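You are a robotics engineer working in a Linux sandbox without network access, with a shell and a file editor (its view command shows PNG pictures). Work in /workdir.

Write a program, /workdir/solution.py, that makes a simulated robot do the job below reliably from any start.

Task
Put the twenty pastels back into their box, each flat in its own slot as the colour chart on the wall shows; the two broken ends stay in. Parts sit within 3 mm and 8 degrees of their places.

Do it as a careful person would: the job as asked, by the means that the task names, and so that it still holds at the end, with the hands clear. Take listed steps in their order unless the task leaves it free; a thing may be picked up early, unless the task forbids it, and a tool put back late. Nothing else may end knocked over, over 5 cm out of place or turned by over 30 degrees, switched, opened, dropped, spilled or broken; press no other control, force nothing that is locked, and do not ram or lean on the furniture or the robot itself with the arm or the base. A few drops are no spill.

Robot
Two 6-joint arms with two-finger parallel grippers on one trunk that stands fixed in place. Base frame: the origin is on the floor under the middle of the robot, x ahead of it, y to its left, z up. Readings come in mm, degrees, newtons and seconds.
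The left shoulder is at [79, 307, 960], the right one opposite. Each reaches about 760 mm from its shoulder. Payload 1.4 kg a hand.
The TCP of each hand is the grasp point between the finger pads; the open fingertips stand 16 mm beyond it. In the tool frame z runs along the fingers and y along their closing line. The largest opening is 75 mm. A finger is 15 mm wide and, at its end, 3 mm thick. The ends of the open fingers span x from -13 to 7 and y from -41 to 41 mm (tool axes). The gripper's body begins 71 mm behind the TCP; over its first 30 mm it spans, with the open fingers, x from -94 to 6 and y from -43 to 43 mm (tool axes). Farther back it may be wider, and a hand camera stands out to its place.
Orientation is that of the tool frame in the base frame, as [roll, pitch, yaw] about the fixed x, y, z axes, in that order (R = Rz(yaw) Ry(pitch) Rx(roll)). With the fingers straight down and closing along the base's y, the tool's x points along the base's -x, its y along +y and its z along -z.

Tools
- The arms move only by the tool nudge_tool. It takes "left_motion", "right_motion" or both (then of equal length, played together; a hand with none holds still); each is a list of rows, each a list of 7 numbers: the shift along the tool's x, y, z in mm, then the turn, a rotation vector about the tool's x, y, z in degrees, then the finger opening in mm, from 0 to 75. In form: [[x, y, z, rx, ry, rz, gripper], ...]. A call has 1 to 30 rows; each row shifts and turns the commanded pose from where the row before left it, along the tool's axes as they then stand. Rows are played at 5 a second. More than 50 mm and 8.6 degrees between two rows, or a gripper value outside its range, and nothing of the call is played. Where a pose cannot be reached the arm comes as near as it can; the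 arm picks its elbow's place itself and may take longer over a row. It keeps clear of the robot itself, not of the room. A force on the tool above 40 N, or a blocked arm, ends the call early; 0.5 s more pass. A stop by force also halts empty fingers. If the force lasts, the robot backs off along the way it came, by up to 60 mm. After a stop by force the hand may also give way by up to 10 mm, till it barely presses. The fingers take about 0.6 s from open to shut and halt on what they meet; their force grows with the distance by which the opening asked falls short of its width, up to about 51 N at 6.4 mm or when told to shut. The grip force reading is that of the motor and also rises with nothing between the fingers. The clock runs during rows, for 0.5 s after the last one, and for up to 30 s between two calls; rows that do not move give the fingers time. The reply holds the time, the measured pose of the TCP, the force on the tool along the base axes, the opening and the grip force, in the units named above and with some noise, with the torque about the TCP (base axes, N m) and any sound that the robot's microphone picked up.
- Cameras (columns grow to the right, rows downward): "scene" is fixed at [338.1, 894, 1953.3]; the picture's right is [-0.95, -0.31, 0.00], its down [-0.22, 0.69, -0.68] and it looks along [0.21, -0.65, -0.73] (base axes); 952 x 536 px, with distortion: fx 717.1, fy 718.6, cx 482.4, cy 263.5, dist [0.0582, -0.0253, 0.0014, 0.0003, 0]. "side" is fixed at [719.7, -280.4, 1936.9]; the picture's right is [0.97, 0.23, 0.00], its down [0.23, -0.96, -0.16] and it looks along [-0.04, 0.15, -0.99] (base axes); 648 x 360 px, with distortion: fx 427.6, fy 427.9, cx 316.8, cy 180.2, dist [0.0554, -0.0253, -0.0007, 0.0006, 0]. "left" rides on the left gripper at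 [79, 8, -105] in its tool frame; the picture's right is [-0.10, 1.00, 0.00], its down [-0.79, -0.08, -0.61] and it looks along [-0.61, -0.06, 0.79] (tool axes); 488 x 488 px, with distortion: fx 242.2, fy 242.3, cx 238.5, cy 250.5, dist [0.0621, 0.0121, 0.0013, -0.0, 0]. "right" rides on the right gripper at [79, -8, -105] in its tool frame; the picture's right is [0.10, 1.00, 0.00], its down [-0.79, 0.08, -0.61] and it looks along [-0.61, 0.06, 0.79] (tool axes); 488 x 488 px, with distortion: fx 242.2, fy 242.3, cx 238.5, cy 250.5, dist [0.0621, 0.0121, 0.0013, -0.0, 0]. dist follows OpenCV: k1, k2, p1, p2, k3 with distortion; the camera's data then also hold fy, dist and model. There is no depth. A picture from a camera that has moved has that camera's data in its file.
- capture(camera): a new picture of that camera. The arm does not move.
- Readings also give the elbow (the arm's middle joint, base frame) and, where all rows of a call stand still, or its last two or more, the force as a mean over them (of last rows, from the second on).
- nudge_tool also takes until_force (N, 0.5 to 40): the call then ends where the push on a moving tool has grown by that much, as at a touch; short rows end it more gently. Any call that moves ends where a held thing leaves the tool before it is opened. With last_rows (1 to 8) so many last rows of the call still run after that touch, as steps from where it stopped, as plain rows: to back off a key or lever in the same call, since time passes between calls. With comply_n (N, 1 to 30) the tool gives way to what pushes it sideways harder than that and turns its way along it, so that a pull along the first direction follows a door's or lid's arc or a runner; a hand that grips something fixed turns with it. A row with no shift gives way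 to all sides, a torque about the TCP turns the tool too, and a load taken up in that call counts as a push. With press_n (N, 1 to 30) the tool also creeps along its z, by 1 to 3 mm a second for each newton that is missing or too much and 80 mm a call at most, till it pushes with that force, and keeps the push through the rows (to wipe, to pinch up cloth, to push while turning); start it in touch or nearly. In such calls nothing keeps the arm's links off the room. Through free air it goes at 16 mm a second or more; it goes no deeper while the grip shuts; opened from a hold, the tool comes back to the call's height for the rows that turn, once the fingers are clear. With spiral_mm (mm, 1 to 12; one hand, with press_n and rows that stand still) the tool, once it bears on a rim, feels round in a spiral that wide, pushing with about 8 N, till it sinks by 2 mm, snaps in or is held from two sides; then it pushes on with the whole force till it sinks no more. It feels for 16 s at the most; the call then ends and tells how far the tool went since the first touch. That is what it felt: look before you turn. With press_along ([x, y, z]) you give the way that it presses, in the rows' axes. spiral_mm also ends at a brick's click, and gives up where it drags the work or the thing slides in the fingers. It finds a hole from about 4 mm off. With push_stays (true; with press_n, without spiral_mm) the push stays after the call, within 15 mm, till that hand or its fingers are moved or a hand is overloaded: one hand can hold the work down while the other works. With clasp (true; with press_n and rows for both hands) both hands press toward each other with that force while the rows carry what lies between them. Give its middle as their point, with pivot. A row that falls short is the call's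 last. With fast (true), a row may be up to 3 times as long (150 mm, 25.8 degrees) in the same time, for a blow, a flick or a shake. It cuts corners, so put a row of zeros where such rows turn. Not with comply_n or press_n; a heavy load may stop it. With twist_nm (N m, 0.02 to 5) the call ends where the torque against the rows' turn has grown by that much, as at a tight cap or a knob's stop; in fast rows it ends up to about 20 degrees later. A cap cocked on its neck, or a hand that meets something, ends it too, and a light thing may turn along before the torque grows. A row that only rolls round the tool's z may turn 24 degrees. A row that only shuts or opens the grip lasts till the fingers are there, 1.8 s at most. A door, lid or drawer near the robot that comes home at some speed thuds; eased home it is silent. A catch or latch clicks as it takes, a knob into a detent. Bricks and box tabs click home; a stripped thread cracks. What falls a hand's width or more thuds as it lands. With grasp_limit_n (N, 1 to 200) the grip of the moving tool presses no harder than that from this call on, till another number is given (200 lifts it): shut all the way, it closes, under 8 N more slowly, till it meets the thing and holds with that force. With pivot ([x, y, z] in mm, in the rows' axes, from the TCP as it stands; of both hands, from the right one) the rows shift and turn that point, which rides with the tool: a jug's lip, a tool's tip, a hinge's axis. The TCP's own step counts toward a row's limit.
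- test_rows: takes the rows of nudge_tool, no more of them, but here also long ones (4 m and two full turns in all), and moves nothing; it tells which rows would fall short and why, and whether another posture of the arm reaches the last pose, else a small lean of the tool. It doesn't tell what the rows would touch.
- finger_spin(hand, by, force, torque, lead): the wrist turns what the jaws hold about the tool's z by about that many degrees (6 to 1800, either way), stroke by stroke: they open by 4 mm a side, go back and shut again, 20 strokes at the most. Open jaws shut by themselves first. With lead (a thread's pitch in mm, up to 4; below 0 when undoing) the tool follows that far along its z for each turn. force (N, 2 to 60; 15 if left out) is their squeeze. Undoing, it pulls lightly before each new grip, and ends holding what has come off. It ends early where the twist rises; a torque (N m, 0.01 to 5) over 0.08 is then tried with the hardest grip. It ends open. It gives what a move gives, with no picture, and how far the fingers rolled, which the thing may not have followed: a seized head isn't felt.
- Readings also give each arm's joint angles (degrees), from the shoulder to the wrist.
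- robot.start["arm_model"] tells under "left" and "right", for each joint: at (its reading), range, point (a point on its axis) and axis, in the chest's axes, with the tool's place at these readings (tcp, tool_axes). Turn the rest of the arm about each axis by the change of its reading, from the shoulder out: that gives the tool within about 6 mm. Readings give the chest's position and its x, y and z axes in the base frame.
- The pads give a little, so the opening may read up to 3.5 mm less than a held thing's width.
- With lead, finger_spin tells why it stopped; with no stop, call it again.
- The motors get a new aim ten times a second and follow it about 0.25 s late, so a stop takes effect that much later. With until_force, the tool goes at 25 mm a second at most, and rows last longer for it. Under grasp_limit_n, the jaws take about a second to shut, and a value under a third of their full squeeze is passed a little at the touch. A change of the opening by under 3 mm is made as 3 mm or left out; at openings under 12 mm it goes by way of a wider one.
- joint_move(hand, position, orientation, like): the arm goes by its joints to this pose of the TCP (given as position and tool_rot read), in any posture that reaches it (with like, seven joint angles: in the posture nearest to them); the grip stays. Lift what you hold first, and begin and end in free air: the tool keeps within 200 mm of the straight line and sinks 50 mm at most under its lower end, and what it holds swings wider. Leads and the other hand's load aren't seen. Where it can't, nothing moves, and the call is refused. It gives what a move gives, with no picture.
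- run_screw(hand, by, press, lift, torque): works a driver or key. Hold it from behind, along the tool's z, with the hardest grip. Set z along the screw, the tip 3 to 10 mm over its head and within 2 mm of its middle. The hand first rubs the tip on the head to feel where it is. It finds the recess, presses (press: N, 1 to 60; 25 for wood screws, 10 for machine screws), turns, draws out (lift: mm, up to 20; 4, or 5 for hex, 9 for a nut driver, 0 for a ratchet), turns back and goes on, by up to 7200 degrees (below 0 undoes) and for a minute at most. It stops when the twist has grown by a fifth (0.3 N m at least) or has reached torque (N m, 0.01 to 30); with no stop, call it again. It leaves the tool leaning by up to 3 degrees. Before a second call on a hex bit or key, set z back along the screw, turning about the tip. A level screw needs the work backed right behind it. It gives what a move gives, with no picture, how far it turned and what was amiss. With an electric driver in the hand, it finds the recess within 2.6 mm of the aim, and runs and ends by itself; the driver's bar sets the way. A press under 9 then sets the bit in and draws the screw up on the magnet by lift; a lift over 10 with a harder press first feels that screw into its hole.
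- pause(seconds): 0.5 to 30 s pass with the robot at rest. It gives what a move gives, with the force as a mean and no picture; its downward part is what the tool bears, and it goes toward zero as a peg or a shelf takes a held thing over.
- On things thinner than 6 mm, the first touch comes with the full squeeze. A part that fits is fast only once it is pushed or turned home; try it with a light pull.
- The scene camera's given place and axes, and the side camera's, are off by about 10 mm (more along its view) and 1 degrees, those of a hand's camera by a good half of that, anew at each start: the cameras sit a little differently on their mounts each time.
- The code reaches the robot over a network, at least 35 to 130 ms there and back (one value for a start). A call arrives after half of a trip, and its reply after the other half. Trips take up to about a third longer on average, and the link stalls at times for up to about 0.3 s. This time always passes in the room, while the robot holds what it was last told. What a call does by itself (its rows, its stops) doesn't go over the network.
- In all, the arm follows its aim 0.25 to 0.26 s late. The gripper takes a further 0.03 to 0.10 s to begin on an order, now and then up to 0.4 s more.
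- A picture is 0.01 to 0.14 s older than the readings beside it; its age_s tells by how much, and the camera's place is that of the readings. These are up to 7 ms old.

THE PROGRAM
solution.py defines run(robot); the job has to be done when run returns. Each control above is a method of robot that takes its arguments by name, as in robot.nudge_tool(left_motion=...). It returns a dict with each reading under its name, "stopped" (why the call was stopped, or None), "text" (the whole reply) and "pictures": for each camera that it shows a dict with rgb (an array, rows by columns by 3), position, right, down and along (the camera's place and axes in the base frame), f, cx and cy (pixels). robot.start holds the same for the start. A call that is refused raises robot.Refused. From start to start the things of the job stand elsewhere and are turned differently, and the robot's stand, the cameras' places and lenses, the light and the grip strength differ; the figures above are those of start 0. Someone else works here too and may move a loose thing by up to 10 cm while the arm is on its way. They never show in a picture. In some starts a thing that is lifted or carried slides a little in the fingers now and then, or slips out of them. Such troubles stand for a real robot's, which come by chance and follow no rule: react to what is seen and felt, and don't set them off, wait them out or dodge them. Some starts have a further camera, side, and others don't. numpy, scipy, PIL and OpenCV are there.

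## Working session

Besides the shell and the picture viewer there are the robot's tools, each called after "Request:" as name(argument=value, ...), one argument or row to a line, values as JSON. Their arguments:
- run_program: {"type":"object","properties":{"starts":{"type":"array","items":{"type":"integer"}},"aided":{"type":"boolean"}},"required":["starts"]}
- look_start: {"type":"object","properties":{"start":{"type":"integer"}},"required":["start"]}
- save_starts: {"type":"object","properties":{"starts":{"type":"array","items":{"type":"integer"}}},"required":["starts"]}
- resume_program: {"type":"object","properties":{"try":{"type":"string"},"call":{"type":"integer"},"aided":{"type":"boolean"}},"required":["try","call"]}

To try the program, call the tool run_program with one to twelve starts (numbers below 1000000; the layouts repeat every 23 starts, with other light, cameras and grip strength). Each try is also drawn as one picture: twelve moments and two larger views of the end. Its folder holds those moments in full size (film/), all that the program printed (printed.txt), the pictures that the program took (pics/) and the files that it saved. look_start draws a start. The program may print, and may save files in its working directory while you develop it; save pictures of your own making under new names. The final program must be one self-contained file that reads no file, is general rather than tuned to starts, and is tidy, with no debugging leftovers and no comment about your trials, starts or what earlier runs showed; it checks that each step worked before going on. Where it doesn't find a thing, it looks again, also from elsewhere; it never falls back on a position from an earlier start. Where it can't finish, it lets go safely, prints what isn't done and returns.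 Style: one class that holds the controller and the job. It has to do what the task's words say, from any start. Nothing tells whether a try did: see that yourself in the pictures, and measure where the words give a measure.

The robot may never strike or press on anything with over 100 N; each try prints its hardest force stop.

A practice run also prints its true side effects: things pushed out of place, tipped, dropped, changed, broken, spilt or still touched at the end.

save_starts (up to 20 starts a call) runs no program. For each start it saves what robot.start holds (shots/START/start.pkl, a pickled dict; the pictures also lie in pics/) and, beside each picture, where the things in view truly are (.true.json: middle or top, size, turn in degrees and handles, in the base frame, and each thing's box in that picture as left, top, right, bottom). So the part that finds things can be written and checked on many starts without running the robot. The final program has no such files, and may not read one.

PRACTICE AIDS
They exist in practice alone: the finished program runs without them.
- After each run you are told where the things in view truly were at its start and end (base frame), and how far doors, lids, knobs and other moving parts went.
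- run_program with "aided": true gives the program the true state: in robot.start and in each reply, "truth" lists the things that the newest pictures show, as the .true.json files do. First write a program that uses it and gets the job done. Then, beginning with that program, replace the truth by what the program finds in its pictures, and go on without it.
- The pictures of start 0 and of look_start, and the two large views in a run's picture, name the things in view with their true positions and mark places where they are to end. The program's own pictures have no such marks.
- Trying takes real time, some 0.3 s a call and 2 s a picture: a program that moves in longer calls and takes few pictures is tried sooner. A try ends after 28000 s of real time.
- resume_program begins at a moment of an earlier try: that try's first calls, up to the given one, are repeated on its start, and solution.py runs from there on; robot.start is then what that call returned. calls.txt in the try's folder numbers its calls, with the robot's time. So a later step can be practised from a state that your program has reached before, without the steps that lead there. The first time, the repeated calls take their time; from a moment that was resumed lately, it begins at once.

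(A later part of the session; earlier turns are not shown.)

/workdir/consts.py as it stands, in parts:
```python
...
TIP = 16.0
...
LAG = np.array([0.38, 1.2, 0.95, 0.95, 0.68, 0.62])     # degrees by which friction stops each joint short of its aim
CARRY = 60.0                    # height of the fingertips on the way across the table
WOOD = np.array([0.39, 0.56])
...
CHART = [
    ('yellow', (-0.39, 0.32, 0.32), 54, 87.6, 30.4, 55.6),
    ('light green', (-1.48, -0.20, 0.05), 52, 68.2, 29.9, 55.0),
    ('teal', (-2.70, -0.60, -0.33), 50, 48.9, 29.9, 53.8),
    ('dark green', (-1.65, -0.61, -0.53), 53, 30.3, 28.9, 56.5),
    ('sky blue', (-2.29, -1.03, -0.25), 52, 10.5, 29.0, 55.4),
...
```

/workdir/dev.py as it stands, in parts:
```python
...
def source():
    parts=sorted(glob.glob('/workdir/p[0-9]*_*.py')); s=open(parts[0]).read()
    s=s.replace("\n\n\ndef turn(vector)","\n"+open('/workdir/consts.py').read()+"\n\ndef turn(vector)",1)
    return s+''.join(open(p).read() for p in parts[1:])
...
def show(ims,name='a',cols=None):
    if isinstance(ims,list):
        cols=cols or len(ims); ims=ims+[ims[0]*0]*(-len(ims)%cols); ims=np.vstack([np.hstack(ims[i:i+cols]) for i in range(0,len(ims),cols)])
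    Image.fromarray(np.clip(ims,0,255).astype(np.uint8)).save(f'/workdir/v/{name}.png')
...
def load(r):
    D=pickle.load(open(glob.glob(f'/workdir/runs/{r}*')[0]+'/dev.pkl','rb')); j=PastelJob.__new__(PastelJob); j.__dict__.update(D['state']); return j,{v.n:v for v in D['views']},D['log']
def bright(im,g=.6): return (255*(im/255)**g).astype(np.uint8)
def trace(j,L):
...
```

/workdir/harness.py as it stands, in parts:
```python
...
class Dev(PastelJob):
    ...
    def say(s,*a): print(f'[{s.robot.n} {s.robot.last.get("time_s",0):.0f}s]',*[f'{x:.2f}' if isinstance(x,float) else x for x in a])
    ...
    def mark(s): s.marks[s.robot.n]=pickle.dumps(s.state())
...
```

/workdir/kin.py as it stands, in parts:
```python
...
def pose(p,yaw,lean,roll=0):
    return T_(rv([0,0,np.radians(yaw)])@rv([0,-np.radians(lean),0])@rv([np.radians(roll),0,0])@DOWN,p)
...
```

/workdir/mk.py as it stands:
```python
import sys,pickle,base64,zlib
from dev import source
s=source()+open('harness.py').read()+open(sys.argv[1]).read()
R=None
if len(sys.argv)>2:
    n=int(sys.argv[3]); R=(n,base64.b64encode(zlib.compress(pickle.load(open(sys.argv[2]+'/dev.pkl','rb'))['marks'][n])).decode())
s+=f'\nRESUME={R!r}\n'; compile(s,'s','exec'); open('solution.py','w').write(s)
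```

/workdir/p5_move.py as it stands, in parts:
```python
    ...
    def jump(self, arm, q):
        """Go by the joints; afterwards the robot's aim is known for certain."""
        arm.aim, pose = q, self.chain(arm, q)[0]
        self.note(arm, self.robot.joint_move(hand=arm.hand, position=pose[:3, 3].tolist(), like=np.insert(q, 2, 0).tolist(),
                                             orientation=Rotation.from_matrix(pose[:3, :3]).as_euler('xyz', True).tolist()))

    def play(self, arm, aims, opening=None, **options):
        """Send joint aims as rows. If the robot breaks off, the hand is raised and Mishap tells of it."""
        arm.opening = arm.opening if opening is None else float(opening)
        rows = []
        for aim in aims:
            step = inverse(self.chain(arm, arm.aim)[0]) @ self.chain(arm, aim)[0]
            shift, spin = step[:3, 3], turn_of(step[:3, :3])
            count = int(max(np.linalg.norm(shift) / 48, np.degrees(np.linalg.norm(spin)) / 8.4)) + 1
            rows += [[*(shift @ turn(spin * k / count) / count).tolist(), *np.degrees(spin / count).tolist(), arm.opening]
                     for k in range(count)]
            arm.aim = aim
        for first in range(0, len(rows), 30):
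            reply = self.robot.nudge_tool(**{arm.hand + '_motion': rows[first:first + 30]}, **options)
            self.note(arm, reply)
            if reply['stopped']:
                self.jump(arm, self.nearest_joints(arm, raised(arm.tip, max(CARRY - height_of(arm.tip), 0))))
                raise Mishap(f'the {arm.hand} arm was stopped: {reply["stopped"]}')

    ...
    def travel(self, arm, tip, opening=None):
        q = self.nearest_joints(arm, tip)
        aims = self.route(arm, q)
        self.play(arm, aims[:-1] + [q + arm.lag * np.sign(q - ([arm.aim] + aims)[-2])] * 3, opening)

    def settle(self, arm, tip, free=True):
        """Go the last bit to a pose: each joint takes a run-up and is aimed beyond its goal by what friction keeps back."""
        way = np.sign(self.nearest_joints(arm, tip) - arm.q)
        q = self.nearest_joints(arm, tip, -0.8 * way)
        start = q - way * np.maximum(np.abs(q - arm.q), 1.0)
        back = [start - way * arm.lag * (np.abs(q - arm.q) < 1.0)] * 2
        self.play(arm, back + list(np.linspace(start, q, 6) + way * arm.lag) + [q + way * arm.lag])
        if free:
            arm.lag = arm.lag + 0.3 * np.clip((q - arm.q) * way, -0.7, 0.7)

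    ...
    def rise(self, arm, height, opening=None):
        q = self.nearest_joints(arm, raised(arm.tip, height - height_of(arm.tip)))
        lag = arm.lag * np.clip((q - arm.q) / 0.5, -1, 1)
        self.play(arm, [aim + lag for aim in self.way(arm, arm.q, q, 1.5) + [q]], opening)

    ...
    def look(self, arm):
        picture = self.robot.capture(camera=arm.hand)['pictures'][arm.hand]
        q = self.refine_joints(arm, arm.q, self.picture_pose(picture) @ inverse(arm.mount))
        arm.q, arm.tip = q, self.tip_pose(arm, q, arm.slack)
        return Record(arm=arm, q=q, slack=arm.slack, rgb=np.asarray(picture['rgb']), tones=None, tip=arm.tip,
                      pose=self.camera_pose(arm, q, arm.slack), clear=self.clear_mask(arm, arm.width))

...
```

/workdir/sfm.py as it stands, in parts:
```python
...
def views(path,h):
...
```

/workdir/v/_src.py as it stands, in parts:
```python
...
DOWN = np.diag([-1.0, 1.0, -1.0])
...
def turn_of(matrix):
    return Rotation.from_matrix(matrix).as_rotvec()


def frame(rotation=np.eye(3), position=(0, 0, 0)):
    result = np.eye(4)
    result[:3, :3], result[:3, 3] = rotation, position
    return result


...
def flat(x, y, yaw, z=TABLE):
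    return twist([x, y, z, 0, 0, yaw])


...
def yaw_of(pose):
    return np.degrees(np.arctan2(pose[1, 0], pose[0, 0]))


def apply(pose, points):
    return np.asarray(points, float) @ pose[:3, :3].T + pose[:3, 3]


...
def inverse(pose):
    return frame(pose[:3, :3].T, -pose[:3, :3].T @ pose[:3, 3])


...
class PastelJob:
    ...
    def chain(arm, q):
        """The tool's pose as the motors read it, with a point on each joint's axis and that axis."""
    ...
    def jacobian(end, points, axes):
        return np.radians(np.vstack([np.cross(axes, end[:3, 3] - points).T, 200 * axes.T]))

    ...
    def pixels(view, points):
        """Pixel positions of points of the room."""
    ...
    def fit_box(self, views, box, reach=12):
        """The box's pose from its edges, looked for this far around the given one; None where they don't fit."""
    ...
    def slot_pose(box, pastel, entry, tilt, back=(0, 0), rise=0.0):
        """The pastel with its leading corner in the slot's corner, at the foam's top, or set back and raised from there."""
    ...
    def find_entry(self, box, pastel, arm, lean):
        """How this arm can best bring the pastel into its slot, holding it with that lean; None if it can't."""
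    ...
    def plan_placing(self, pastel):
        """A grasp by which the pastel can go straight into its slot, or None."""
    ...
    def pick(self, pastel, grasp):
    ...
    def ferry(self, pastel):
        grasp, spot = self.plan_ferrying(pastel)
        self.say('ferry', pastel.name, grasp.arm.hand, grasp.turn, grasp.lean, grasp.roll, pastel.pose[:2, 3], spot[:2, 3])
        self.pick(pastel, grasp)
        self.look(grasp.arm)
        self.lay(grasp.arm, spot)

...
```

```bash
cd /workdir && cat > t43.py <<'E'
from dev import *
j,V,L=load('009_start109')
print(j.arms[0].limits.T)
for t in trace(j,L):
    if t.n in(143,):
        print(t.aims, t.q, t.r)
for r in ('009_start109','009_start110'):
  j,V,L=load(r)
  for t in trace(j,L):
    if np.abs(t.aims[-1]-t.q).max()>2.2 or t.aims[:,2].min()<31: print(r,t.n,t.arm.hand,t.aims[-1],t.aims[-1]-t.q,t.aims[:,2].min())
E
python3 t43.py
```

```text
[[-148.00 -88.00   2.00 -88.00   2.00 -118.00]
 [173.00 118.00 175.00  88.00 178.00 118.00]]
[[ 46.54  23.62 110.09  26.39 113.42  45.88]
 [ 45.85  26.06 105.23  30.13 112.04  43.14]
 [ 45.14  28.50 100.38  33.86 110.66  40.40]
 [ 44.43  30.94  95.54  37.58 109.29  37.66]
 [ 43.72  33.39  90.70  41.29 107.91  34.92]
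 [ 43.02  35.82  85.87  45.00 106.54  32.18]
 [ 42.31  38.26  81.04  48.71 105.16  29.43]
 [ 41.60  40.69  76.21  52.42 103.79  26.69]
 [ 40.89  43.12  71.39  56.14 102.41  23.95]
 [ 40.18  45.54  66.56  59.86 101.04  21.21]
 [ 39.48  47.95  61.73  63.59  99.66  18.47]
 [ 38.77  50.36  56.90  67.33  98.29  15.73]
 [ 38.06  52.77  52.06  71.08  96.91  12.98]
 [ 37.35  55.17  47.21  74.86  95.54  10.24]
 [ 36.64  57.57  42.32  78.65  94.16   7.50]
 [ 35.93  59.99  37.39  82.48  92.79   4.76]
 [ 35.22  62.43  32.37  86.38  91.41   2.01]
 [ 34.23  65.96  26.57  90.97  89.26  -1.33]
 [ 34.23  65.96  26.57  90.97  89.26  -1.33]
 [ 34.23  65.96  26.57  90.97  89.26  -1.33]] [ 35.52  62.13  30.95  86.58  91.52   2.42] {'stopped': None, 'time_s': 294.1, 'left_position': [434.8, 35.6, 889.5], 'left_tool_rot': [178.5, 0.4, 146.9], 'left_wrist_force': [-3.3, 2.3, 0.5], 'left_torque': [-0.01, -0.1, 0.06], 'left_gripper_width': 75.0, 'left_gripper_force': 0.1, 'left_joint angles': [35.5, 61.9, 0.0, 31.5, 86.3, 91.5, 2.4], 'left_elbow': [265.9, 152.8, 1084.9], 'left hand out of reach, approached as far as the arm can': 'row 17 (row 17: joint 4 at its end (1 is at the shoulder); short by 4.0 mm and 3.0 degrees)', 'right_position': [303.4, -454.4, 954.0], 'right_tool_rot': [-176.5, 0.0, 152.8], 'right_wrist_force': [2.6, -0.7, -0.3], 'right_torque': [0.0, -0.02, 0.04], 'right_gripper_width': 24.9, 'right_gripper_force': 0.0, 'right_joint angles': [-29.9, 13.1, 0.0, 95.9, 70.8, 93.5, -2.7], 'right_elbow': [128.9, -340.0, 1217.2], "left joints allow a turn about the tool's z of": [120.0, -120.0], 'chest position': [-0.0, 0.1, 959.9], 'chest axes': [[1.0, 0.0, 0.0], [0.0, 1.0, 0.0], [0.0, 0.0, 1.0]], 'truth': [{'name': 'black pastel', 'centre': [449.0, 388.0, 765.0], 'size': [46.0, 10.0, 10.0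], 'yaw': 178.0, 'tilt': 0, 'foot_top_z': [760.0, 770.0]}, {'name': 'dark grey pastel', 'centre': [466.0, 260.0, 765.0], 'size': [53.0, 10.0, 10.0], 'yaw': 0.0, 'tilt': 0, 'foot_top_z': [760.0, 770.0]}, {'name': 'umber pastel', 'centre': [447.0, 212.0, 765.0], 'size': [53.0, 10.0, 10.0], 'yaw': -1.0, 'tilt': 0, 'foot_top_z': [760.0, 770.0]}, {'name': 'navy blue pastel', 'centre': [490.0, -64.0, 765.0], 'size': [54.0, 10.0, 10.0], 'yaw': 89.0, 'tilt': 0, 'foot_top_z': [760.0, 770.0]}, {'name': 'royal blue pastel', 'centre': [449.0, -76.0, 765.0], 'size': [53.0, 10.0, 10.0], 'yaw': -103.0, 'tilt': 0, 'foot_top_z': [760.0, 770.0]}, {'name': 'sky blue pastel', 'centre': [494.0, 336.0, 765.0], 'size': [54.0, 10.0, 10.0], 'yaw': 166.0, 'tilt': 0, 'foot_top_z': [760.0, 770.0]}, {'name': 'dark green pastel', 'centre': [357.0, 273.0, 765.0], 'size': [55.0, 10.0, 10.0], 'yaw': -112.0, 'tilt': 0, 'foot_top_z': [760.0, 770.0]}, {'name': 'teal pastel', 'centre': [451.0, -164.0, 765.0], 'size': [52.0, 10.0, 10.0], 'yaw': -54.0, 'tilt': 0, 'foot_top_z': [760.0, 770.0]}, {'name': 'light green pastel', 'centre': [350.0, -259.0, 765.0], 'size': [53.0, 10.0, 10.0], 'yaw': -31.0, 'tilt': 0, 'foot_top_z': [760.0, 770.0]}, {'name': 'yellow pastel', 'centre': [408.0, 340.0, 765.0], 'size': [54.0, 10.0, 10.0], 'yaw': 120.0, 'tilt': 0, 'foot_top_z': [760.0, 770.0]}, {'name': 'dark brown pastel', 'centre': [430.0, 150.0, 765.0], 'size': [51.0, 10.0, 10.0], 'yaw': -33.0, 'tilt': 0, 'foot_top_z': [760.0, 770.0]}, {'name': 'sienna pastel', 'centre': [477.0, -282.0, 765.0], 'size': [51.0, 10.0, 10.0], 'yaw': -97.0, 'tilt': 0, 'foot_top_z': [760.0, 770.0]}, {'name': 'violet pastel', 'centre': [365.0, 133.0, 765.0], 'size': [51.0, 10.0, 10.0], 'yaw': -1.0, 'tilt': 0, 'foot_top_z': [760.0, 770.0]}, {'name':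 'magenta pastel', 'centre': [299.0, 227.0, 765.0], 'size': [51.0, 10.0, 10.0], 'yaw': -39.0, 'tilt': 0, 'foot_top_z': [760.0, 770.0]}, {'name': 'red pastel', 'centre': [385.0, -179.0, 765.0], 'size': [53.0, 10.0, 10.0], 'yaw': 155.0, 'tilt': 0, 'foot_top_z': [760.0, 770.0]}, {'name': 'dark orange pastel', 'centre': [322.0, 358.0, 765.0], 'size': [52.0, 10.0, 10.0], 'yaw': -158.0, 'tilt': 0, 'foot_top_z': [760.0, 770.0]}]}
009_start109 7 left [ 41.00  51.90  49.03  77.83 100.45 -90.70] [ -0.13  -1.57   2.63  -1.98   0.65   0.60] 43.201847231159576
009_start109 143 left [ 34.23  65.96  26.57  90.97  89.26  -1.33] [ -1.29   3.83  -4.38   4.39  -2.26  -3.75] 26.573273419750542
009_start109 145 left [ 34.75  49.89  72.99  61.34  90.83  39.71] [ -0.81   1.16  -0.50   1.25  -0.87  -1.97] 26.573273419750542
009_start109 147 left [ 30.49  64.48  45.45  74.27  90.89  35.45] [ -0.90   2.36  -1.07   1.34  -0.93  -2.96] 41.29169693464288
009_start109 149 left [ 28.24  68.81  31.88  72.91  96.35  33.42] [ -0.99   3.12  -4.67   3.03  -1.02  -2.52] 23.713032140815457
009_start109 151 left [ 40.30  46.79  78.52  58.86  90.76 -44.74] [ -0.68   0.50   0.65   1.03  -1.52  -3.45] 27.48711936722779
009_start109 153 left [ 35.77  57.31  59.13  67.74  90.82 -49.27] [ -0.98   2.56  -0.85   1.24  -1.47  -3.33] 55.98111208219325
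009_start109 155 left [ 29.98  67.31  35.06  76.82  86.78 -54.38] [ -1.06   3.42  -4.23   3.15  -1.49  -2.61] 28.631055670301883
009_start109 157 left [ 45.69  66.63  43.43  81.72  97.12 -39.01] [ -0.58  -0.33   3.62  -1.15  -0.55  -1.81] 31.532798535869404
009_start109 159 left [ 38.88  52.12  68.78  63.26  90.78 -91.15] [ -1.02   0.70   0.44   0.42  -1.93  -3.28] 38.6632619087616
009_start109 163 left [ 45.34  37.22  76.71  66.98  92.38 -83.67] [ -0.84  -1.37  -1.29   2.44  -1.19  -2.21] 76.71193991084459
009_start109 164 left [-28.05  17.67  90.38  75.64  90.27   2.28] [  0.01   4.95  -6.58   4.22   0.42  -0.46] 76.71193991084459
009_start110 7 left [ 40.99  51.84  49.22  77.69 100.46 -90.72] [ -0.13  -1.52   2.62  -1.98   1.16   0.41] 43.423933396186605
009_start110 11 left [ 27.70  53.11  47.09  80.84  88.99 -45.45] [ -0.22   1.95  -2.20   1.14  -0.73   0.63] 47.09455734150974
009_start110 52 right [ 28.54  68.76  34.38  53.89 104.41  36.99] [  0.26  -1.21   1.61  -1.58   0.40   0.58] 26.687196375913878
009_start110 55 right [ 28.11  68.85  34.96  52.91 105.20  36.50] [ -0.00  -1.23   2.52  -0.98  -0.19  -0.08] 34.95851196367923
009_start110 59 right [ 28.44  69.29  34.07  53.32 105.38  36.58] [ -0.03  -1.63   2.41  -0.70   0.08   0.06] 34.07433977464678
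009_start110 60 right [ 27.97  71.99  39.83  47.38 104.42  37.25] [ -0.28   0.68   2.26  -1.74  -0.83   0.79] 31.765204584000998
009_start110 64 right [  8.34  25.87 117.78  12.70  81.63 -16.70] [ -0.38   1.31   0.64  -1.31  -0.75  -0.55] 29.305520851516945
009_start110 153 right [ 30.59  74.91  26.85  37.88 107.43  24.73] [  0.03  -0.24   1.56  -1.82   0.38   0.61] 20.288228627270115
009_start110 155 right [ 29.94  78.18  32.53  31.05 109.07  24.81] [ -0.26   1.27   1.46  -1.54   0.63   0.54] 25.390819059335627
009_start110 161 right [ 30.02  57.14  42.44  75.54  89.18   1.62] [ -0.18   1.97  -2.32   1.58  -0.56  -0.67] 42.44298558977805
009_start110 166 left [ 50.37  66.61  25.63  87.91  87.91 -79.16] [  0.08   2.22  -2.78   1.63   0.07   0.02] 25.628520538175906
009_start110 167 left [-30.62  15.18  92.76  72.38  90.02   2.23] [ -0.47  -0.95   1.11  -0.22   0.63   0.37] 25.628520538175906
```

```bash
cd /workdir && cat > t44.py <<'E'
from dev import *
for r in ('008_start109','008_start110','009_start109','009_start110'):
  try: j,V,L=load(r)
  except Exception as e: continue
  for a in j.arms:
    X=[];Y=[]
    for t in trace(j,L):
        if t.arm is not a or t.n>142: continue
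        end,P,A=j.chain(a,t.q)
        F=np.array(t.r[a.hand+'_wrist_force']); M=np.array(t.r[a.hand+'_torque'])
        tau=np.cross(A,end[:3,3]-P)@F/1000+A@M
        X.append(t.aims[-1]-t.q); Y.append(tau)
    X=np.array(X);Y=np.array(Y)
    k=[];o=[];s=[]
    for i in range(6):
        c=np.polyfit(X[:,i],Y[:,i],1); k.append(c[0]); o.append(c[1]); s.append(np.std(Y[:,i]-np.polyval(c,X[:,i])))
    print(r,a.hand,len(X),'k Nm/deg',np.round(k,3).tolist(),'off',np.array(o),'res',np.array(s))
print(j.arms[0].links, j.arms[0].wrist, j.chain(j.arms[0],np.array([0,0,90,90,90,0]))[1])
E
python3 t44.py
```

```text
008_start109 left 13 k Nm/deg [-0.887, 0.422, -1.844, 0.688, -0.127, -0.136] off [ -0.14  -0.18   0.02  -0.21   0.02   0.09] res [  0.48   0.87   1.08   1.60   0.19   0.26]
008_start109 right 38 k Nm/deg [-0.996, 0.575, -1.579, -0.543, 0.008, -0.09] off [  0.04   0.34   1.28   1.02   0.03  -0.01] res [  0.43   0.75   1.53   1.60   0.13   0.29]
008_start110 left 13 k Nm/deg [-0.435, 0.48, -1.372, 0.853, -0.04, -0.079] off [ -0.03  -0.16  -0.00  -0.19  -0.02   0.07] res [  0.52   0.73   1.13   1.53   0.14   0.26]
008_start110 right 38 k Nm/deg [0.071, 0.594, -1.314, 0.152, -0.019, -0.114] off [ -0.15   0.41   1.00   1.40   0.04  -0.02] res [  0.37   0.59   1.24   1.52   0.10   0.27]
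009_start109 left 77 k Nm/deg [-0.479, -0.479, -0.856, 0.095, -0.032, -0.094] off [ -0.02   0.02   0.37   0.10  -0.00   0.02] res [  0.25   0.74   0.75   0.75   0.13   0.11]
009_start109 right 24 k Nm/deg [-0.84, 0.038, -1.384, 0.258, -0.037, -0.065] off [  0.04  -0.07   0.11  -0.10  -0.04   0.05] res [  0.41   0.93   1.08   1.32   0.11   0.19]
009_start110 left 29 k Nm/deg [-0.448, -0.254, -1.064, 0.584, -0.034, -0.054] off [ -0.05   0.02  -0.28  -0.14  -0.01   0.03] res [  0.43   1.10   0.99   1.10   0.12   0.19]
009_start110 right 74 k Nm/deg [-0.387, -0.623, -0.478, 0.046, -0.042, -0.098] off [ -0.03  -0.10   0.23   0.10  -0.01   0.01] res [  0.36   0.88   1.06   0.85   0.13   0.13]
[[ 19.99  40.90]
 [ -0.00 264.04]
 [244.98  60.01]
 [ -0.00 -73.98]] [-43.92  -0.02 -166.33] [[ 59.96 299.99 919.30]
 [ 79.95 299.98 960.20]
 [ 79.95 299.99 1224.24]
 [324.93 299.87 1284.25]
 [364.44 299.93 1210.27]
 [324.93 299.93 1174.94]]
```

```bash
cd /workdir && cat > t44.py <<'E'
from dev import *
for r in ('008_start109','008_start110','009_start109','009_start110'):
  try: j,V,L=load(r)
  except Exception as e: continue
  X=[];Y=[];X2=[];Y2=[]
  for a in j.arms:
    for t in trace(j,L):
        if t.arm is not a or t.n>142 or t.q[2]<50: continue
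        end,P,A=j.chain(a,t.q)
        F=np.array(t.r[a.hand+'_wrist_force']); M=np.array(t.r[a.hand+'_torque'])
        J=np.vstack([np.cross(A,end[:3,3]-P).T/1000,A.T]); W=np.linalg.inv(J.T)*(t.aims[-1]-t.q)
        X.append(W[:3]);Y.append(F);X2.append(W[3:]);Y2.append(M)
  for X,Y in((X,Y),(X2,Y2)):
    X=np.vstack(X);Y=np.concatenate(Y); k=np.linalg.lstsq(X,Y,rcond=None)[0]; print(r,len(Y),np.round(k,3).tolist(),np.std(Y).round(2),np.std(Y-X@k).round(2))
E
python3 t44.py
```

```text
008_start109 96 [-0.524, -0.686, -0.534, 0.227, 1.079, -0.16] 3.87 1.38
008_start109 96 [0.111, -0.006, 0.007, -0.041, -0.083, -0.066] 0.05 0.03
008_start110 96 [-0.217, -0.861, -0.376, 0.297, 0.604, -0.172] 3.89 1.42
008_start110 96 [0.016, -0.004, 0.011, -0.05, -0.088, -0.068] 0.06 0.03
009_start109 276 [-0.529, -0.482, -0.345, -0.072, 0.594, -0.059] 2.32 1.49
009_start109 276 [-0.018, 0.018, -0.005, -0.021, -0.079, -0.078] 0.06 0.03
009_start110 213 [-0.425, -0.472, -0.213, -0.309, -0.289, -0.095] 2.6 1.78
009_start110 213 [0.033, 0.006, 0.008, -0.045, -0.088, -0.074] 0.06 0.03
```

```bash
cd /workdir && python3 - <<'E'
s=open('p5_move.py').read()
s=s.replace("""        for aim in aims:
            step = inverse""","""        for aim in np.clip(aims, arm.limits[:, 0] + 0.7, arm.limits[:, 1] - 0.7):
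            step = inverse""")
s=s.replace("""            if reply['stopped']:
""","""            trouble = reply['stopped'] or next((name for name in reply if 'out of reach' in name), None)
            if trouble:
""").replace("""{reply["stopped"]}""","{trouble}")
s=s.replace("arm.lag = arm.lag + 0.3 * np.clip((q - arm.q) * way, -0.7, 0.7)","arm.lag = np.clip(arm.lag + 0.3 * np.clip((q - arm.q) * way, -0.7, 0.7), 0.5 * LAG, 1.7 * LAG)")
open('p5_move.py','w').write(s)
s=open('consts.py').read()
s=s.replace("CARRY = 60.0","STIFFNESS = np.array([1400, 1400, 1400, 175, 175, 175])     # N mm a degree\nCARRY = 60.0")
open('consts.py','w').write(s)
E
cat > x3.py <<'E'

def refresh(j):
    for p,c in zip(j.pastels,CHART): p.slot=np.array(c[3:5]); p.slot_length=c[5]; p.length=c[2]
    for a in j.arms: a.lag=getattr(a,'lag',LAG); j.jump(a,a.q)
def ins(j,p,BACK=(2.5,3.5),FL=(1.2,1.0),DOWN=8,WIG=1.5):
    g=j.plan_placing(p)
    if g is None: j.ferry(p); g=j.plan_placing(p)
    arm=g.arm; j.pick(p,g); j.look(arm); j.mark()
    entry=j.find_entry(j.box,p,arm,g.lean); hold=arm.held.pose@flat(0,0,g.turn,0); BACK=np.array(BACK)
    tip=lambda tilt,back,rise: j.slot_pose(j.box,p,entry,tilt,back,rise)@inverse(hold)
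    def rep(s):
        v=j.look(arm); b=j.fit_box([v],j.box); b=j.box if b is None else b
        P=inverse(b)@arm.tip@hold; R=inverse(j.box)@j.slot_pose(j.box,p,entry,1,(0,0),0); D=inverse(j.box)@b
        j.say(s,'back',(R[:2,3]-P[:2,3])*entry.corner,'rise',P[2,3]-R[2,3],'rot',np.degrees(turn_of(P[:3,:3]@R[:3,:3].T)),'boxmove',(apply(D,[*p.slot,0])[:2]-p.slot)*entry.corner,yaw_of(D),'e',arm.aim-arm.q)
    j.say('INSERT',p.name,arm.hand,g.lean,entry.turn,entry.corner)
    j.travel(arm,tip(1,BACK,20)); b=j.fit_box([j.look(arm)],j.box); j.say('box',apply(inverse(j.box),b[:3,3])[:2],yaw_of(b)-yaw_of(j.box)); j.box=b
    j.settle(arm,tip(1,BACK,-3),False); rep('land')
    q=arm.q; end,pts,ax=j.chain(arm,q); J=j.jacobian(end@frame(position=(0,0,TIP)),pts,ax)
    down=np.linalg.solve(J,[0,0,-1,0,0,0]); W=J[np.ix_([0,1,5],[3,4,5])]
    side=j.box[:2,:2]@(entry.corner*BACK); force=j.box[:2,:2]@(entry.corner*FL)
    slide=np.r_[0,0,0,np.linalg.solve(W,[*side,0])+np.degrees(J[:2,3:].T@force)/STIFFNESS[3:]]
    twirl=np.r_[0,0,0,np.linalg.solve(W,[0,0,200*np.radians(1)])]
    lag=arm.lag*np.clip((slide+4*down)/.2,-1,1)*(0,1,1,1,1,0)
    aim=lambda s,d,w: q+lag+s*slide+d*down+w*twirl+np.sign(w*twirl)*(0,0,0,0,0,arm.lag[5])
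    j.play(arm,[aim(s,2+2*s,0) for s in (.25,.5,.75,1,1)]); rep('slide')
    j.play(arm,[aim(1,4+DOWN*f,w*WIG) for f,w in zip(np.linspace(0,1,12),(.5,1,1,0,-1,-1,0,.7,.7,0,-.5,0))]); rep('wiggle')
    j.play(arm,[arm.q+arm.lag*np.sign(down)*(0,1,1,0,0,0)+2*down]*2); rep('relax')
    j.play(arm,[arm.aim]*3,14); rep('open'); arm.held=None; j.rise(arm,45); p.home=True; j.look(arm)
    j.say('truth',[(t['centre'],t['yaw'],t['tilt']) for t in j.views[-1].truth if t['name']==p.name+' pastel'])
def experiment(j):
    refresh(j)
    for k in (19,8,17,6,15,4): ins(j,j.pastels[k])
    j.mark()
E
python3 mk.py x3.py runs/009_start109 144
```

```text
(no output)
```

Request:
resume_program(
  try="009_start109",
  call=144,
  aided=true,
)

```text
start 109: the program ran to its end; ended at 489 s after 136 calls; force stops 0; side effects: pastel box was pushed out of place; picture: runs/012_start109/film.png
truly, at the start (base frame, mm): black pastel middle [475.0, 64.0, 765.0], turned 114.0 degrees; dark grey pastel middle [384.0, 128.0, 765.0], turned 55.0 degrees; umber pastel middle [397.0, 53.0, 765.0], turned 69.0 degrees; navy blue pastel middle [490.0, -64.0, 765.0], turned 89.0 degrees; royal blue pastel middle [449.0, -76.0, 765.0], turned -103.0 degrees; sky blue pastel middle [494.0, 336.0, 765.0], turned 166.0 degrees; dark green pastel middle [357.0, 273.0, 765.0], turned -112.0 degrees; teal pastel middle [451.0, -164.0, 765.0], turned -54.0 degrees; light green pastel middle [350.0, -259.0, 765.0], turned -31.0 degrees; yellow pastel middle [408.0, 340.0, 765.0], turned 120.0 degrees; dark brown pastel middle [434.0, 127.0, 765.0], turned -87.0 degrees; sienna pastel middle [477.0, -282.0, 765.0], turned -97.0 degrees; violet pastel middle [298.0,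 13.0, 765.0], turned -29.0 degrees; magenta pastel middle [299.0, 227.0, 765.0], turned -39.0 degrees; red pastel middle [385.0, -179.0, 765.0], turned 155.0 degrees; dark orange pastel middle [322.0, 358.0, 765.0], turned -158.0 degrees
truly, at the end (base frame, mm): black pastel middle [449.0, 388.0, 765.0], turned 178.0 degrees; dark grey pastel middle [359.0, 55.0, 776.0], turned -86.0 degrees; umber pastel middle [447.0, 212.0, 765.0], turned -1.0 degrees; navy blue pastel middle [391.0, 59.0, 780.0], turned 99.0 degrees; royal blue pastel middle [449.0, -76.0, 765.0], turned -103.0 degrees; sky blue pastel middle [437.0, 64.0, 771.0], turned 95.0 degrees; dark green pastel middle [357.0, 273.0, 765.0], turned -112.0 degrees; teal pastel middle [451.0, -164.0, 765.0], turned -54.0 degrees; light green pastel middle [350.0, -259.0, 765.0], turned -31.0 degrees; yellow pastel middle [408.0, 340.0, 765.0], turned 120.0 degrees; dark brown pastel middle [342.0, -5.0, 780.0], turned -86.0 degrees; sienna pastel middle [477.0, -282.0, 765.0], turned -97.0 degrees; violet pastel middle [383.0, -4.0, 771.0], turned -85.0 degrees; magenta pastel middle [299.0, 227.0, 765.0], turned -39.0 degrees; red pastel middle [421.0, 1.0, 771.0], turned -84.0 degrees; dark orange pastel middle [322.0, 358.0, 765.0], turned -158.0 degrees
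4] -0.18 e [-0.06 1.63 0.83 -1.21 -2.98 0.47]
[229 418s] wiggle back [-0.99 -1.30] rise -5.68 rot [1.11 0.89 0.73] boxmove [0.25 0.95] -0.26 e [-0.05 2.20 1.57 -2.28 -2.70 0.35]
[231 419s] relax back [-0.54 -0.99] rise -5.10 rot [0.92 0.66 0.45] boxmove [0.11 0.72] 0.02 e [-0.02 1.49 1.00 -0.38 -0.31 0.04]
[233 421s] open back [-1.87 0.61] rise -6.96 rot [0.62 0.84 0.43] boxmove [0.01 1.35] 0.07 e [-0.08 1.36 0.82 -0.42 -0.38 0.04]
[235 422s] truth [([399.0, 62.0, 780.0], 99.0, 0)]
[238 431s] settle [0.60 -0.76 1.21] z -1.21 [0.37 1.24 0.80 0.82 0.63 0.74]
[240 434s] settle [1.64 -0.44 1.64] z -1.64 [0.39 1.18 0.72 0.75 0.66 0.76]
[242 438s] settle [-0.18 -0.97 0.62] z -0.62 [0.33 1.11 0.71 0.73 0.71 0.71]
[243 440s] grip 9.00 31.60 hold [0.42 -0.38 -0.80]
[244 442s] lifted 9.00
[245 442s] INSERT red right 0 90 [-1.00 -1.00]
[247 448s] box [1.00 0.67] -0.19
[249 451s] land back [2.89 4.42] rise -1.92 rot [0.13 -0.00 -0.38] boxmove [0.22 0.31] 0.01 e [0.32 1.09 1.01 -0.94 0.70 -1.09]
[251 452s] slide back [1.69 1.61] rise -4.08 rot [-1.06 0.88 0.19] boxmove [2.48 2.78] -0.43 e [0.09 1.25 0.96 1.95 0.83 0.35]
[253 456s] wiggle back [2.08 0.65] rise -8.62 rot [-2.00 1.31 -0.86] boxmove [5.32 6.03] -0.39 e [0.10 1.41 1.47 0.25 0.28 -0.38]
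[255 457s] relax back [2.08 0.62] rise -8.67 rot [-1.98 1.30 -0.88] boxmove [4.92 6.29] -0.44 e [0.06 1.27 0.88 -0.31 0.01 -0.01]
[257 458s] open back [2.25 0.61] rise -9.01 rot [-2.00 1.31 -0.87] boxmove [5.11 6.23] -0.44 e [0.05 1.21 0.91 -0.30 -0.00 -0.01]
[259 460s] truth [([424.0, -2.0, 771.0], -85.0, 0)]
[263 470s] settle [-0.32 0.59 -0.14] z 0.14 [0.37 1.07 1.00 1.05 0.61 0.67]
[264 472s] grip 9.30 32.20 hold [-0.26 -1.73 -0.46]
[265 474s] lifted 9.00
[266 474s] INSERT sky blue left 0 -90 [-1.00 1.00]
[268 478s] box [-4.68 -3.98] -0.18
[270 480s] land back [2.66 3.73] rise -2.86 rot [-0.01 0.17 0.25] boxmove [0.67 -0.60] -0.12 e [0.31 0.92 1.33 -1.37 0.67 -0.89]
[272 482s] slide back [1.89 -9.47] rise -4.48 rot [0.88 0.89 0.18] boxmove [3.02 -10.18] -0.03 e [0.00 1.27 1.29 2.59 0.66 0.18]
[274 485s] wiggle back [1.93 -9.62] rise -4.76 rot [1.14 0.79 0.37] boxmove [2.77 -8.73] 0.12 e [0.07 2.04 1.76 1.21 0.37 -0.04]
[276 486s] relax back [1.87 -10.49] rise -6.47 rot [1.18 0.90 0.49] boxmove [2.92 -8.95] 0.16 e [0.06 1.10 1.03 -0.18 0.03 -0.10]
[278 488s] open back [1.29 -11.21] rise -7.87 rot [1.23 0.96 0.49] boxmove [2.90 -9.50] 0.14 e [0.02 1.00 0.86 0.01 0.02 -0.12]
[280 489s] truth [([437.0, 64.0, 771.0], 95.0, 0)]
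```

```bash
cd /workdir && grep -v settle runs/012_start109/printed.txt | cut -c1-220 | head -52; cat > t45.py <<'E'
from dev import *
j,V,L=load(sys.argv[1]); ims=[]
for n in map(int,sys.argv[2:]):
    v=V[n]; c=j.pixels(v,v.tip[None,:3,3])[0].astype(int) if 0 else j.pixels(v,(v.pose@inverse(v.arm.eye))[None,:3,3])[0].astype(int)
    im=bright(v.rgb[c[1]-70:c[1]+80,c[0]-55:c[0]+55]); im=cv2.resize(im,None,fx=3,fy=3,interpolation=cv2.INTER_CUBIC); cv2.putText(im,str(n),(5,20),0,.6,(255,255,0),2); ims.append(im)
show(ims,cols=min(len(ims),5))
E
python3 t45.py 012_start109 $(grep -E "land|slide|wiggle|open|truth" runs/012_start109/printed.txt | head -15 | sed 's/^\[\([0-9]*\).*/\1/')
```

```text
[152 308s] grip 9.00 18.60 hold [-0.63 -0.25 -0.01]
[153 309s] lifted 9.00
[154 309s] INSERT dark brown left 8 -90 [1.00 -1.00]
[156 313s] box [-0.12 -1.06] -0.10
[158 316s] land back [2.79 2.08] rise -3.12 rot [-0.13 0.06 0.10] boxmove [0.32 -0.80] 0.01 e [-0.32 1.07 0.99 -0.90 -0.56 -0.70]
[160 317s] slide back [2.70 2.14] rise -3.33 rot [-0.49 -0.08 0.20] boxmove [0.15 1.13] -0.15 e [-0.11 1.53 1.12 -4.37 0.35 -0.37]
[162 320s] wiggle back [2.25 1.57] rise -4.24 rot [-0.71 -0.25 0.25] boxmove [0.47 1.37] -0.10 e [-0.09 2.14 1.68 -5.25 0.38 -0.44]
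[164 322s] relax back [2.17 1.95] rise -3.84 rot [-0.56 -0.06 0.06] boxmove [-0.58 1.48] 0.04 e [-0.05 1.24 1.22 -0.66 0.04 -0.00]
[166 323s] open back [3.32 3.05] rise -7.62 rot [-0.09 0.38 0.12] boxmove [-0.78 0.97] 0.01 e [-0.05 0.69 1.24 -0.77 0.04 -0.02]
[168 325s] truth [([354.0, 3.0, 780.0], -87.0, 0)]
[172 335s] grip 9.00 30.50 hold [0.13 -1.62 -0.70]
[173 336s] lifted 9.00
[174 336s] INSERT dark grey left 0 -90 [-1.00 1.00]
[176 342s] box [0.68 -0.71] 0.20
[178 344s] land back [1.36 -7.43] rise -3.64 rot [0.28 0.47 0.25] boxmove [-0.09 -11.16] -0.07 e [-0.42 0.73 1.49 -1.69 0.73 -0.86]
[180 346s] slide back [1.76 -7.33] rise -3.81 rot [0.74 0.72 0.30] boxmove [1.57 -9.48] -0.20 e [-0.04 1.57 1.18 2.88 -0.20 0.25]
[182 349s] wiggle back [1.70 -7.58] rise -4.23 rot [0.85 0.79 0.31] boxmove [2.45 -9.24] -0.03 e [-0.10 2.51 1.59 1.36 -0.26 0.00]
[184 350s] relax back [1.56 -7.80] rise -4.07 rot [0.77 0.70 0.26] boxmove [1.98 -10.16] 0.01 e [-0.04 1.36 1.08 -0.29 -0.02 -0.02]
[186 352s] open back [0.82 2.47] rise -6.31 rot [1.06 0.87 0.20] boxmove [1.52 1.04] 0.10 e [-0.01 0.98 1.14 -0.31 -0.08 -0.01]
[188 354s] truth [([371.0, 64.0, 776.0], -85.0, 10)]
[196 371s] grip 9.00 31.40 hold [0.59 0.04 -0.36]
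[197 372s] lifted 9.00
[198 372s] INSERT violet left 0 -90 [-1.00 -1.00]
[200 377s] box [-0.90 1.89] 0.28
[202 379s] land back [3.14 1.23] rise -2.17 rot [-0.57 -0.00 0.24] boxmove [0.35 -0.31] -0.05 e [0.39 1.21 1.03 -0.82 0.88 -0.85]
[204 381s] slide back [2.10 -0.19] rise -7.71 rot [-2.05 1.55 0.03] boxmove [2.78 2.99] 0.06 e [0.11 1.03 1.24 -1.46 -1.19 0.27]
[206 384s] wiggle back [2.09 -0.15] rise -10.17 rot [-2.67 1.62 0.07] boxmove [3.23 5.13] 0.08 e [0.07 1.68 1.47 -1.90 -0.78 0.12]
[208 385s] relax back [1.97 0.02] rise -10.08 rot [-2.60 1.56 0.07] boxmove [2.66 4.86] 0.09 e [0.04 1.26 1.10 -0.34 -0.11 0.04]
[210 387s] open back [2.67 0.09] rise -10.05 rot [-2.55 1.53 0.15] boxmove [3.56 4.88] 0.04 e [0.00 1.26 1.10 -0.37 -0.18 -0.02]
[212 389s] truth [([392.0, -1.0, 771.0], -85.0, 0)]
[219 406s] grip 9.00 31.40 hold [1.39 0.99 -0.26]
[220 408s] lifted 9.00
[221 408s] INSERT navy blue right 8 90 [-1.00 1.00]
[223 411s] box [-5.88 -6.63] 0.28
[225 413s] land back [-1.42 0.10] rise -4.55 rot [0.29 0.58 0.56] boxmove [-1.43 -0.57] -0.24 e [-0.58 -1.61 1.20 -1.04 -0.04 -0.65]
[227 415s] slide back [-0.97 -0.38] rise -5.25 rot [0.73 0.84 0.73] boxmove [0.39 0.54] -0.18 e [-0.06 1.63 0.83 -1.21 -2.98 0.47]
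[229 418s] wiggle back [-0.99 -1.30] rise -5.68 rot [1.11 0.89 0.73] boxmove [0.25 0.95] -0.26 e [-0.05 2.20 1.57 -2.28 -2.70 0.35]
[231 419s] relax back [-0.54 -0.99] rise -5.10 rot [0.92 0.66 0.45] boxmove [0.11 0.72] 0.02 e [-0.02 1.49 1.00 -0.38 -0.31 0.04]
[233 421s] open back [-1.87 0.61] rise -6.96 rot [0.62 0.84 0.43] boxmove [0.01 1.35] 0.07 e [-0.08 1.36 0.82 -0.42 -0.38 0.04]
[235 422s] truth [([399.0, 62.0, 780.0], 99.0, 0)]
[243 440s] grip 9.00 31.60 hold [0.42 -0.38 -0.80]
[244 442s] lifted 9.00
[245 442s] INSERT red right 0 90 [-1.00 -1.00]
[247 448s] box [1.00 0.67] -0.19
[249 451s] land back [2.89 4.42] rise -1.92 rot [0.13 -0.00 -0.38] boxmove [0.22 0.31] 0.01 e [0.32 1.09 1.01 -0.94 0.70 -1.09]
[251 452s] slide back [1.69 1.61] rise -4.08 rot [-1.06 0.88 0.19] boxmove [2.48 2.78] -0.43 e [0.09 1.25 0.96 1.95 0.83 0.35]
[253 456s] wiggle back [2.08 0.65] rise -8.62 rot [-2.00 1.31 -0.86] boxmove [5.32 6.03] -0.39 e [0.10 1.41 1.47 0.25 0.28 -0.38]
[255 457s] relax back [2.08 0.62] rise -8.67 rot [-1.98 1.30 -0.88] boxmove [4.92 6.29] -0.44 e [0.06 1.27 0.88 -0.31 0.01 -0.01]
[257 458s] open back [2.25 0.61] rise -9.01 rot [-2.00 1.31 -0.87] boxmove [5.11 6.23] -0.44 e [0.05 1.21 0.91 -0.30 -0.00 -0.01]
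[259 460s] truth [([424.0, -2.0, 771.0], -85.0, 0)]
[264 472s] grip 9.30 32.20 hold [-0.26 -1.73 -0.46]
[265 474s] lifted 9.00
```

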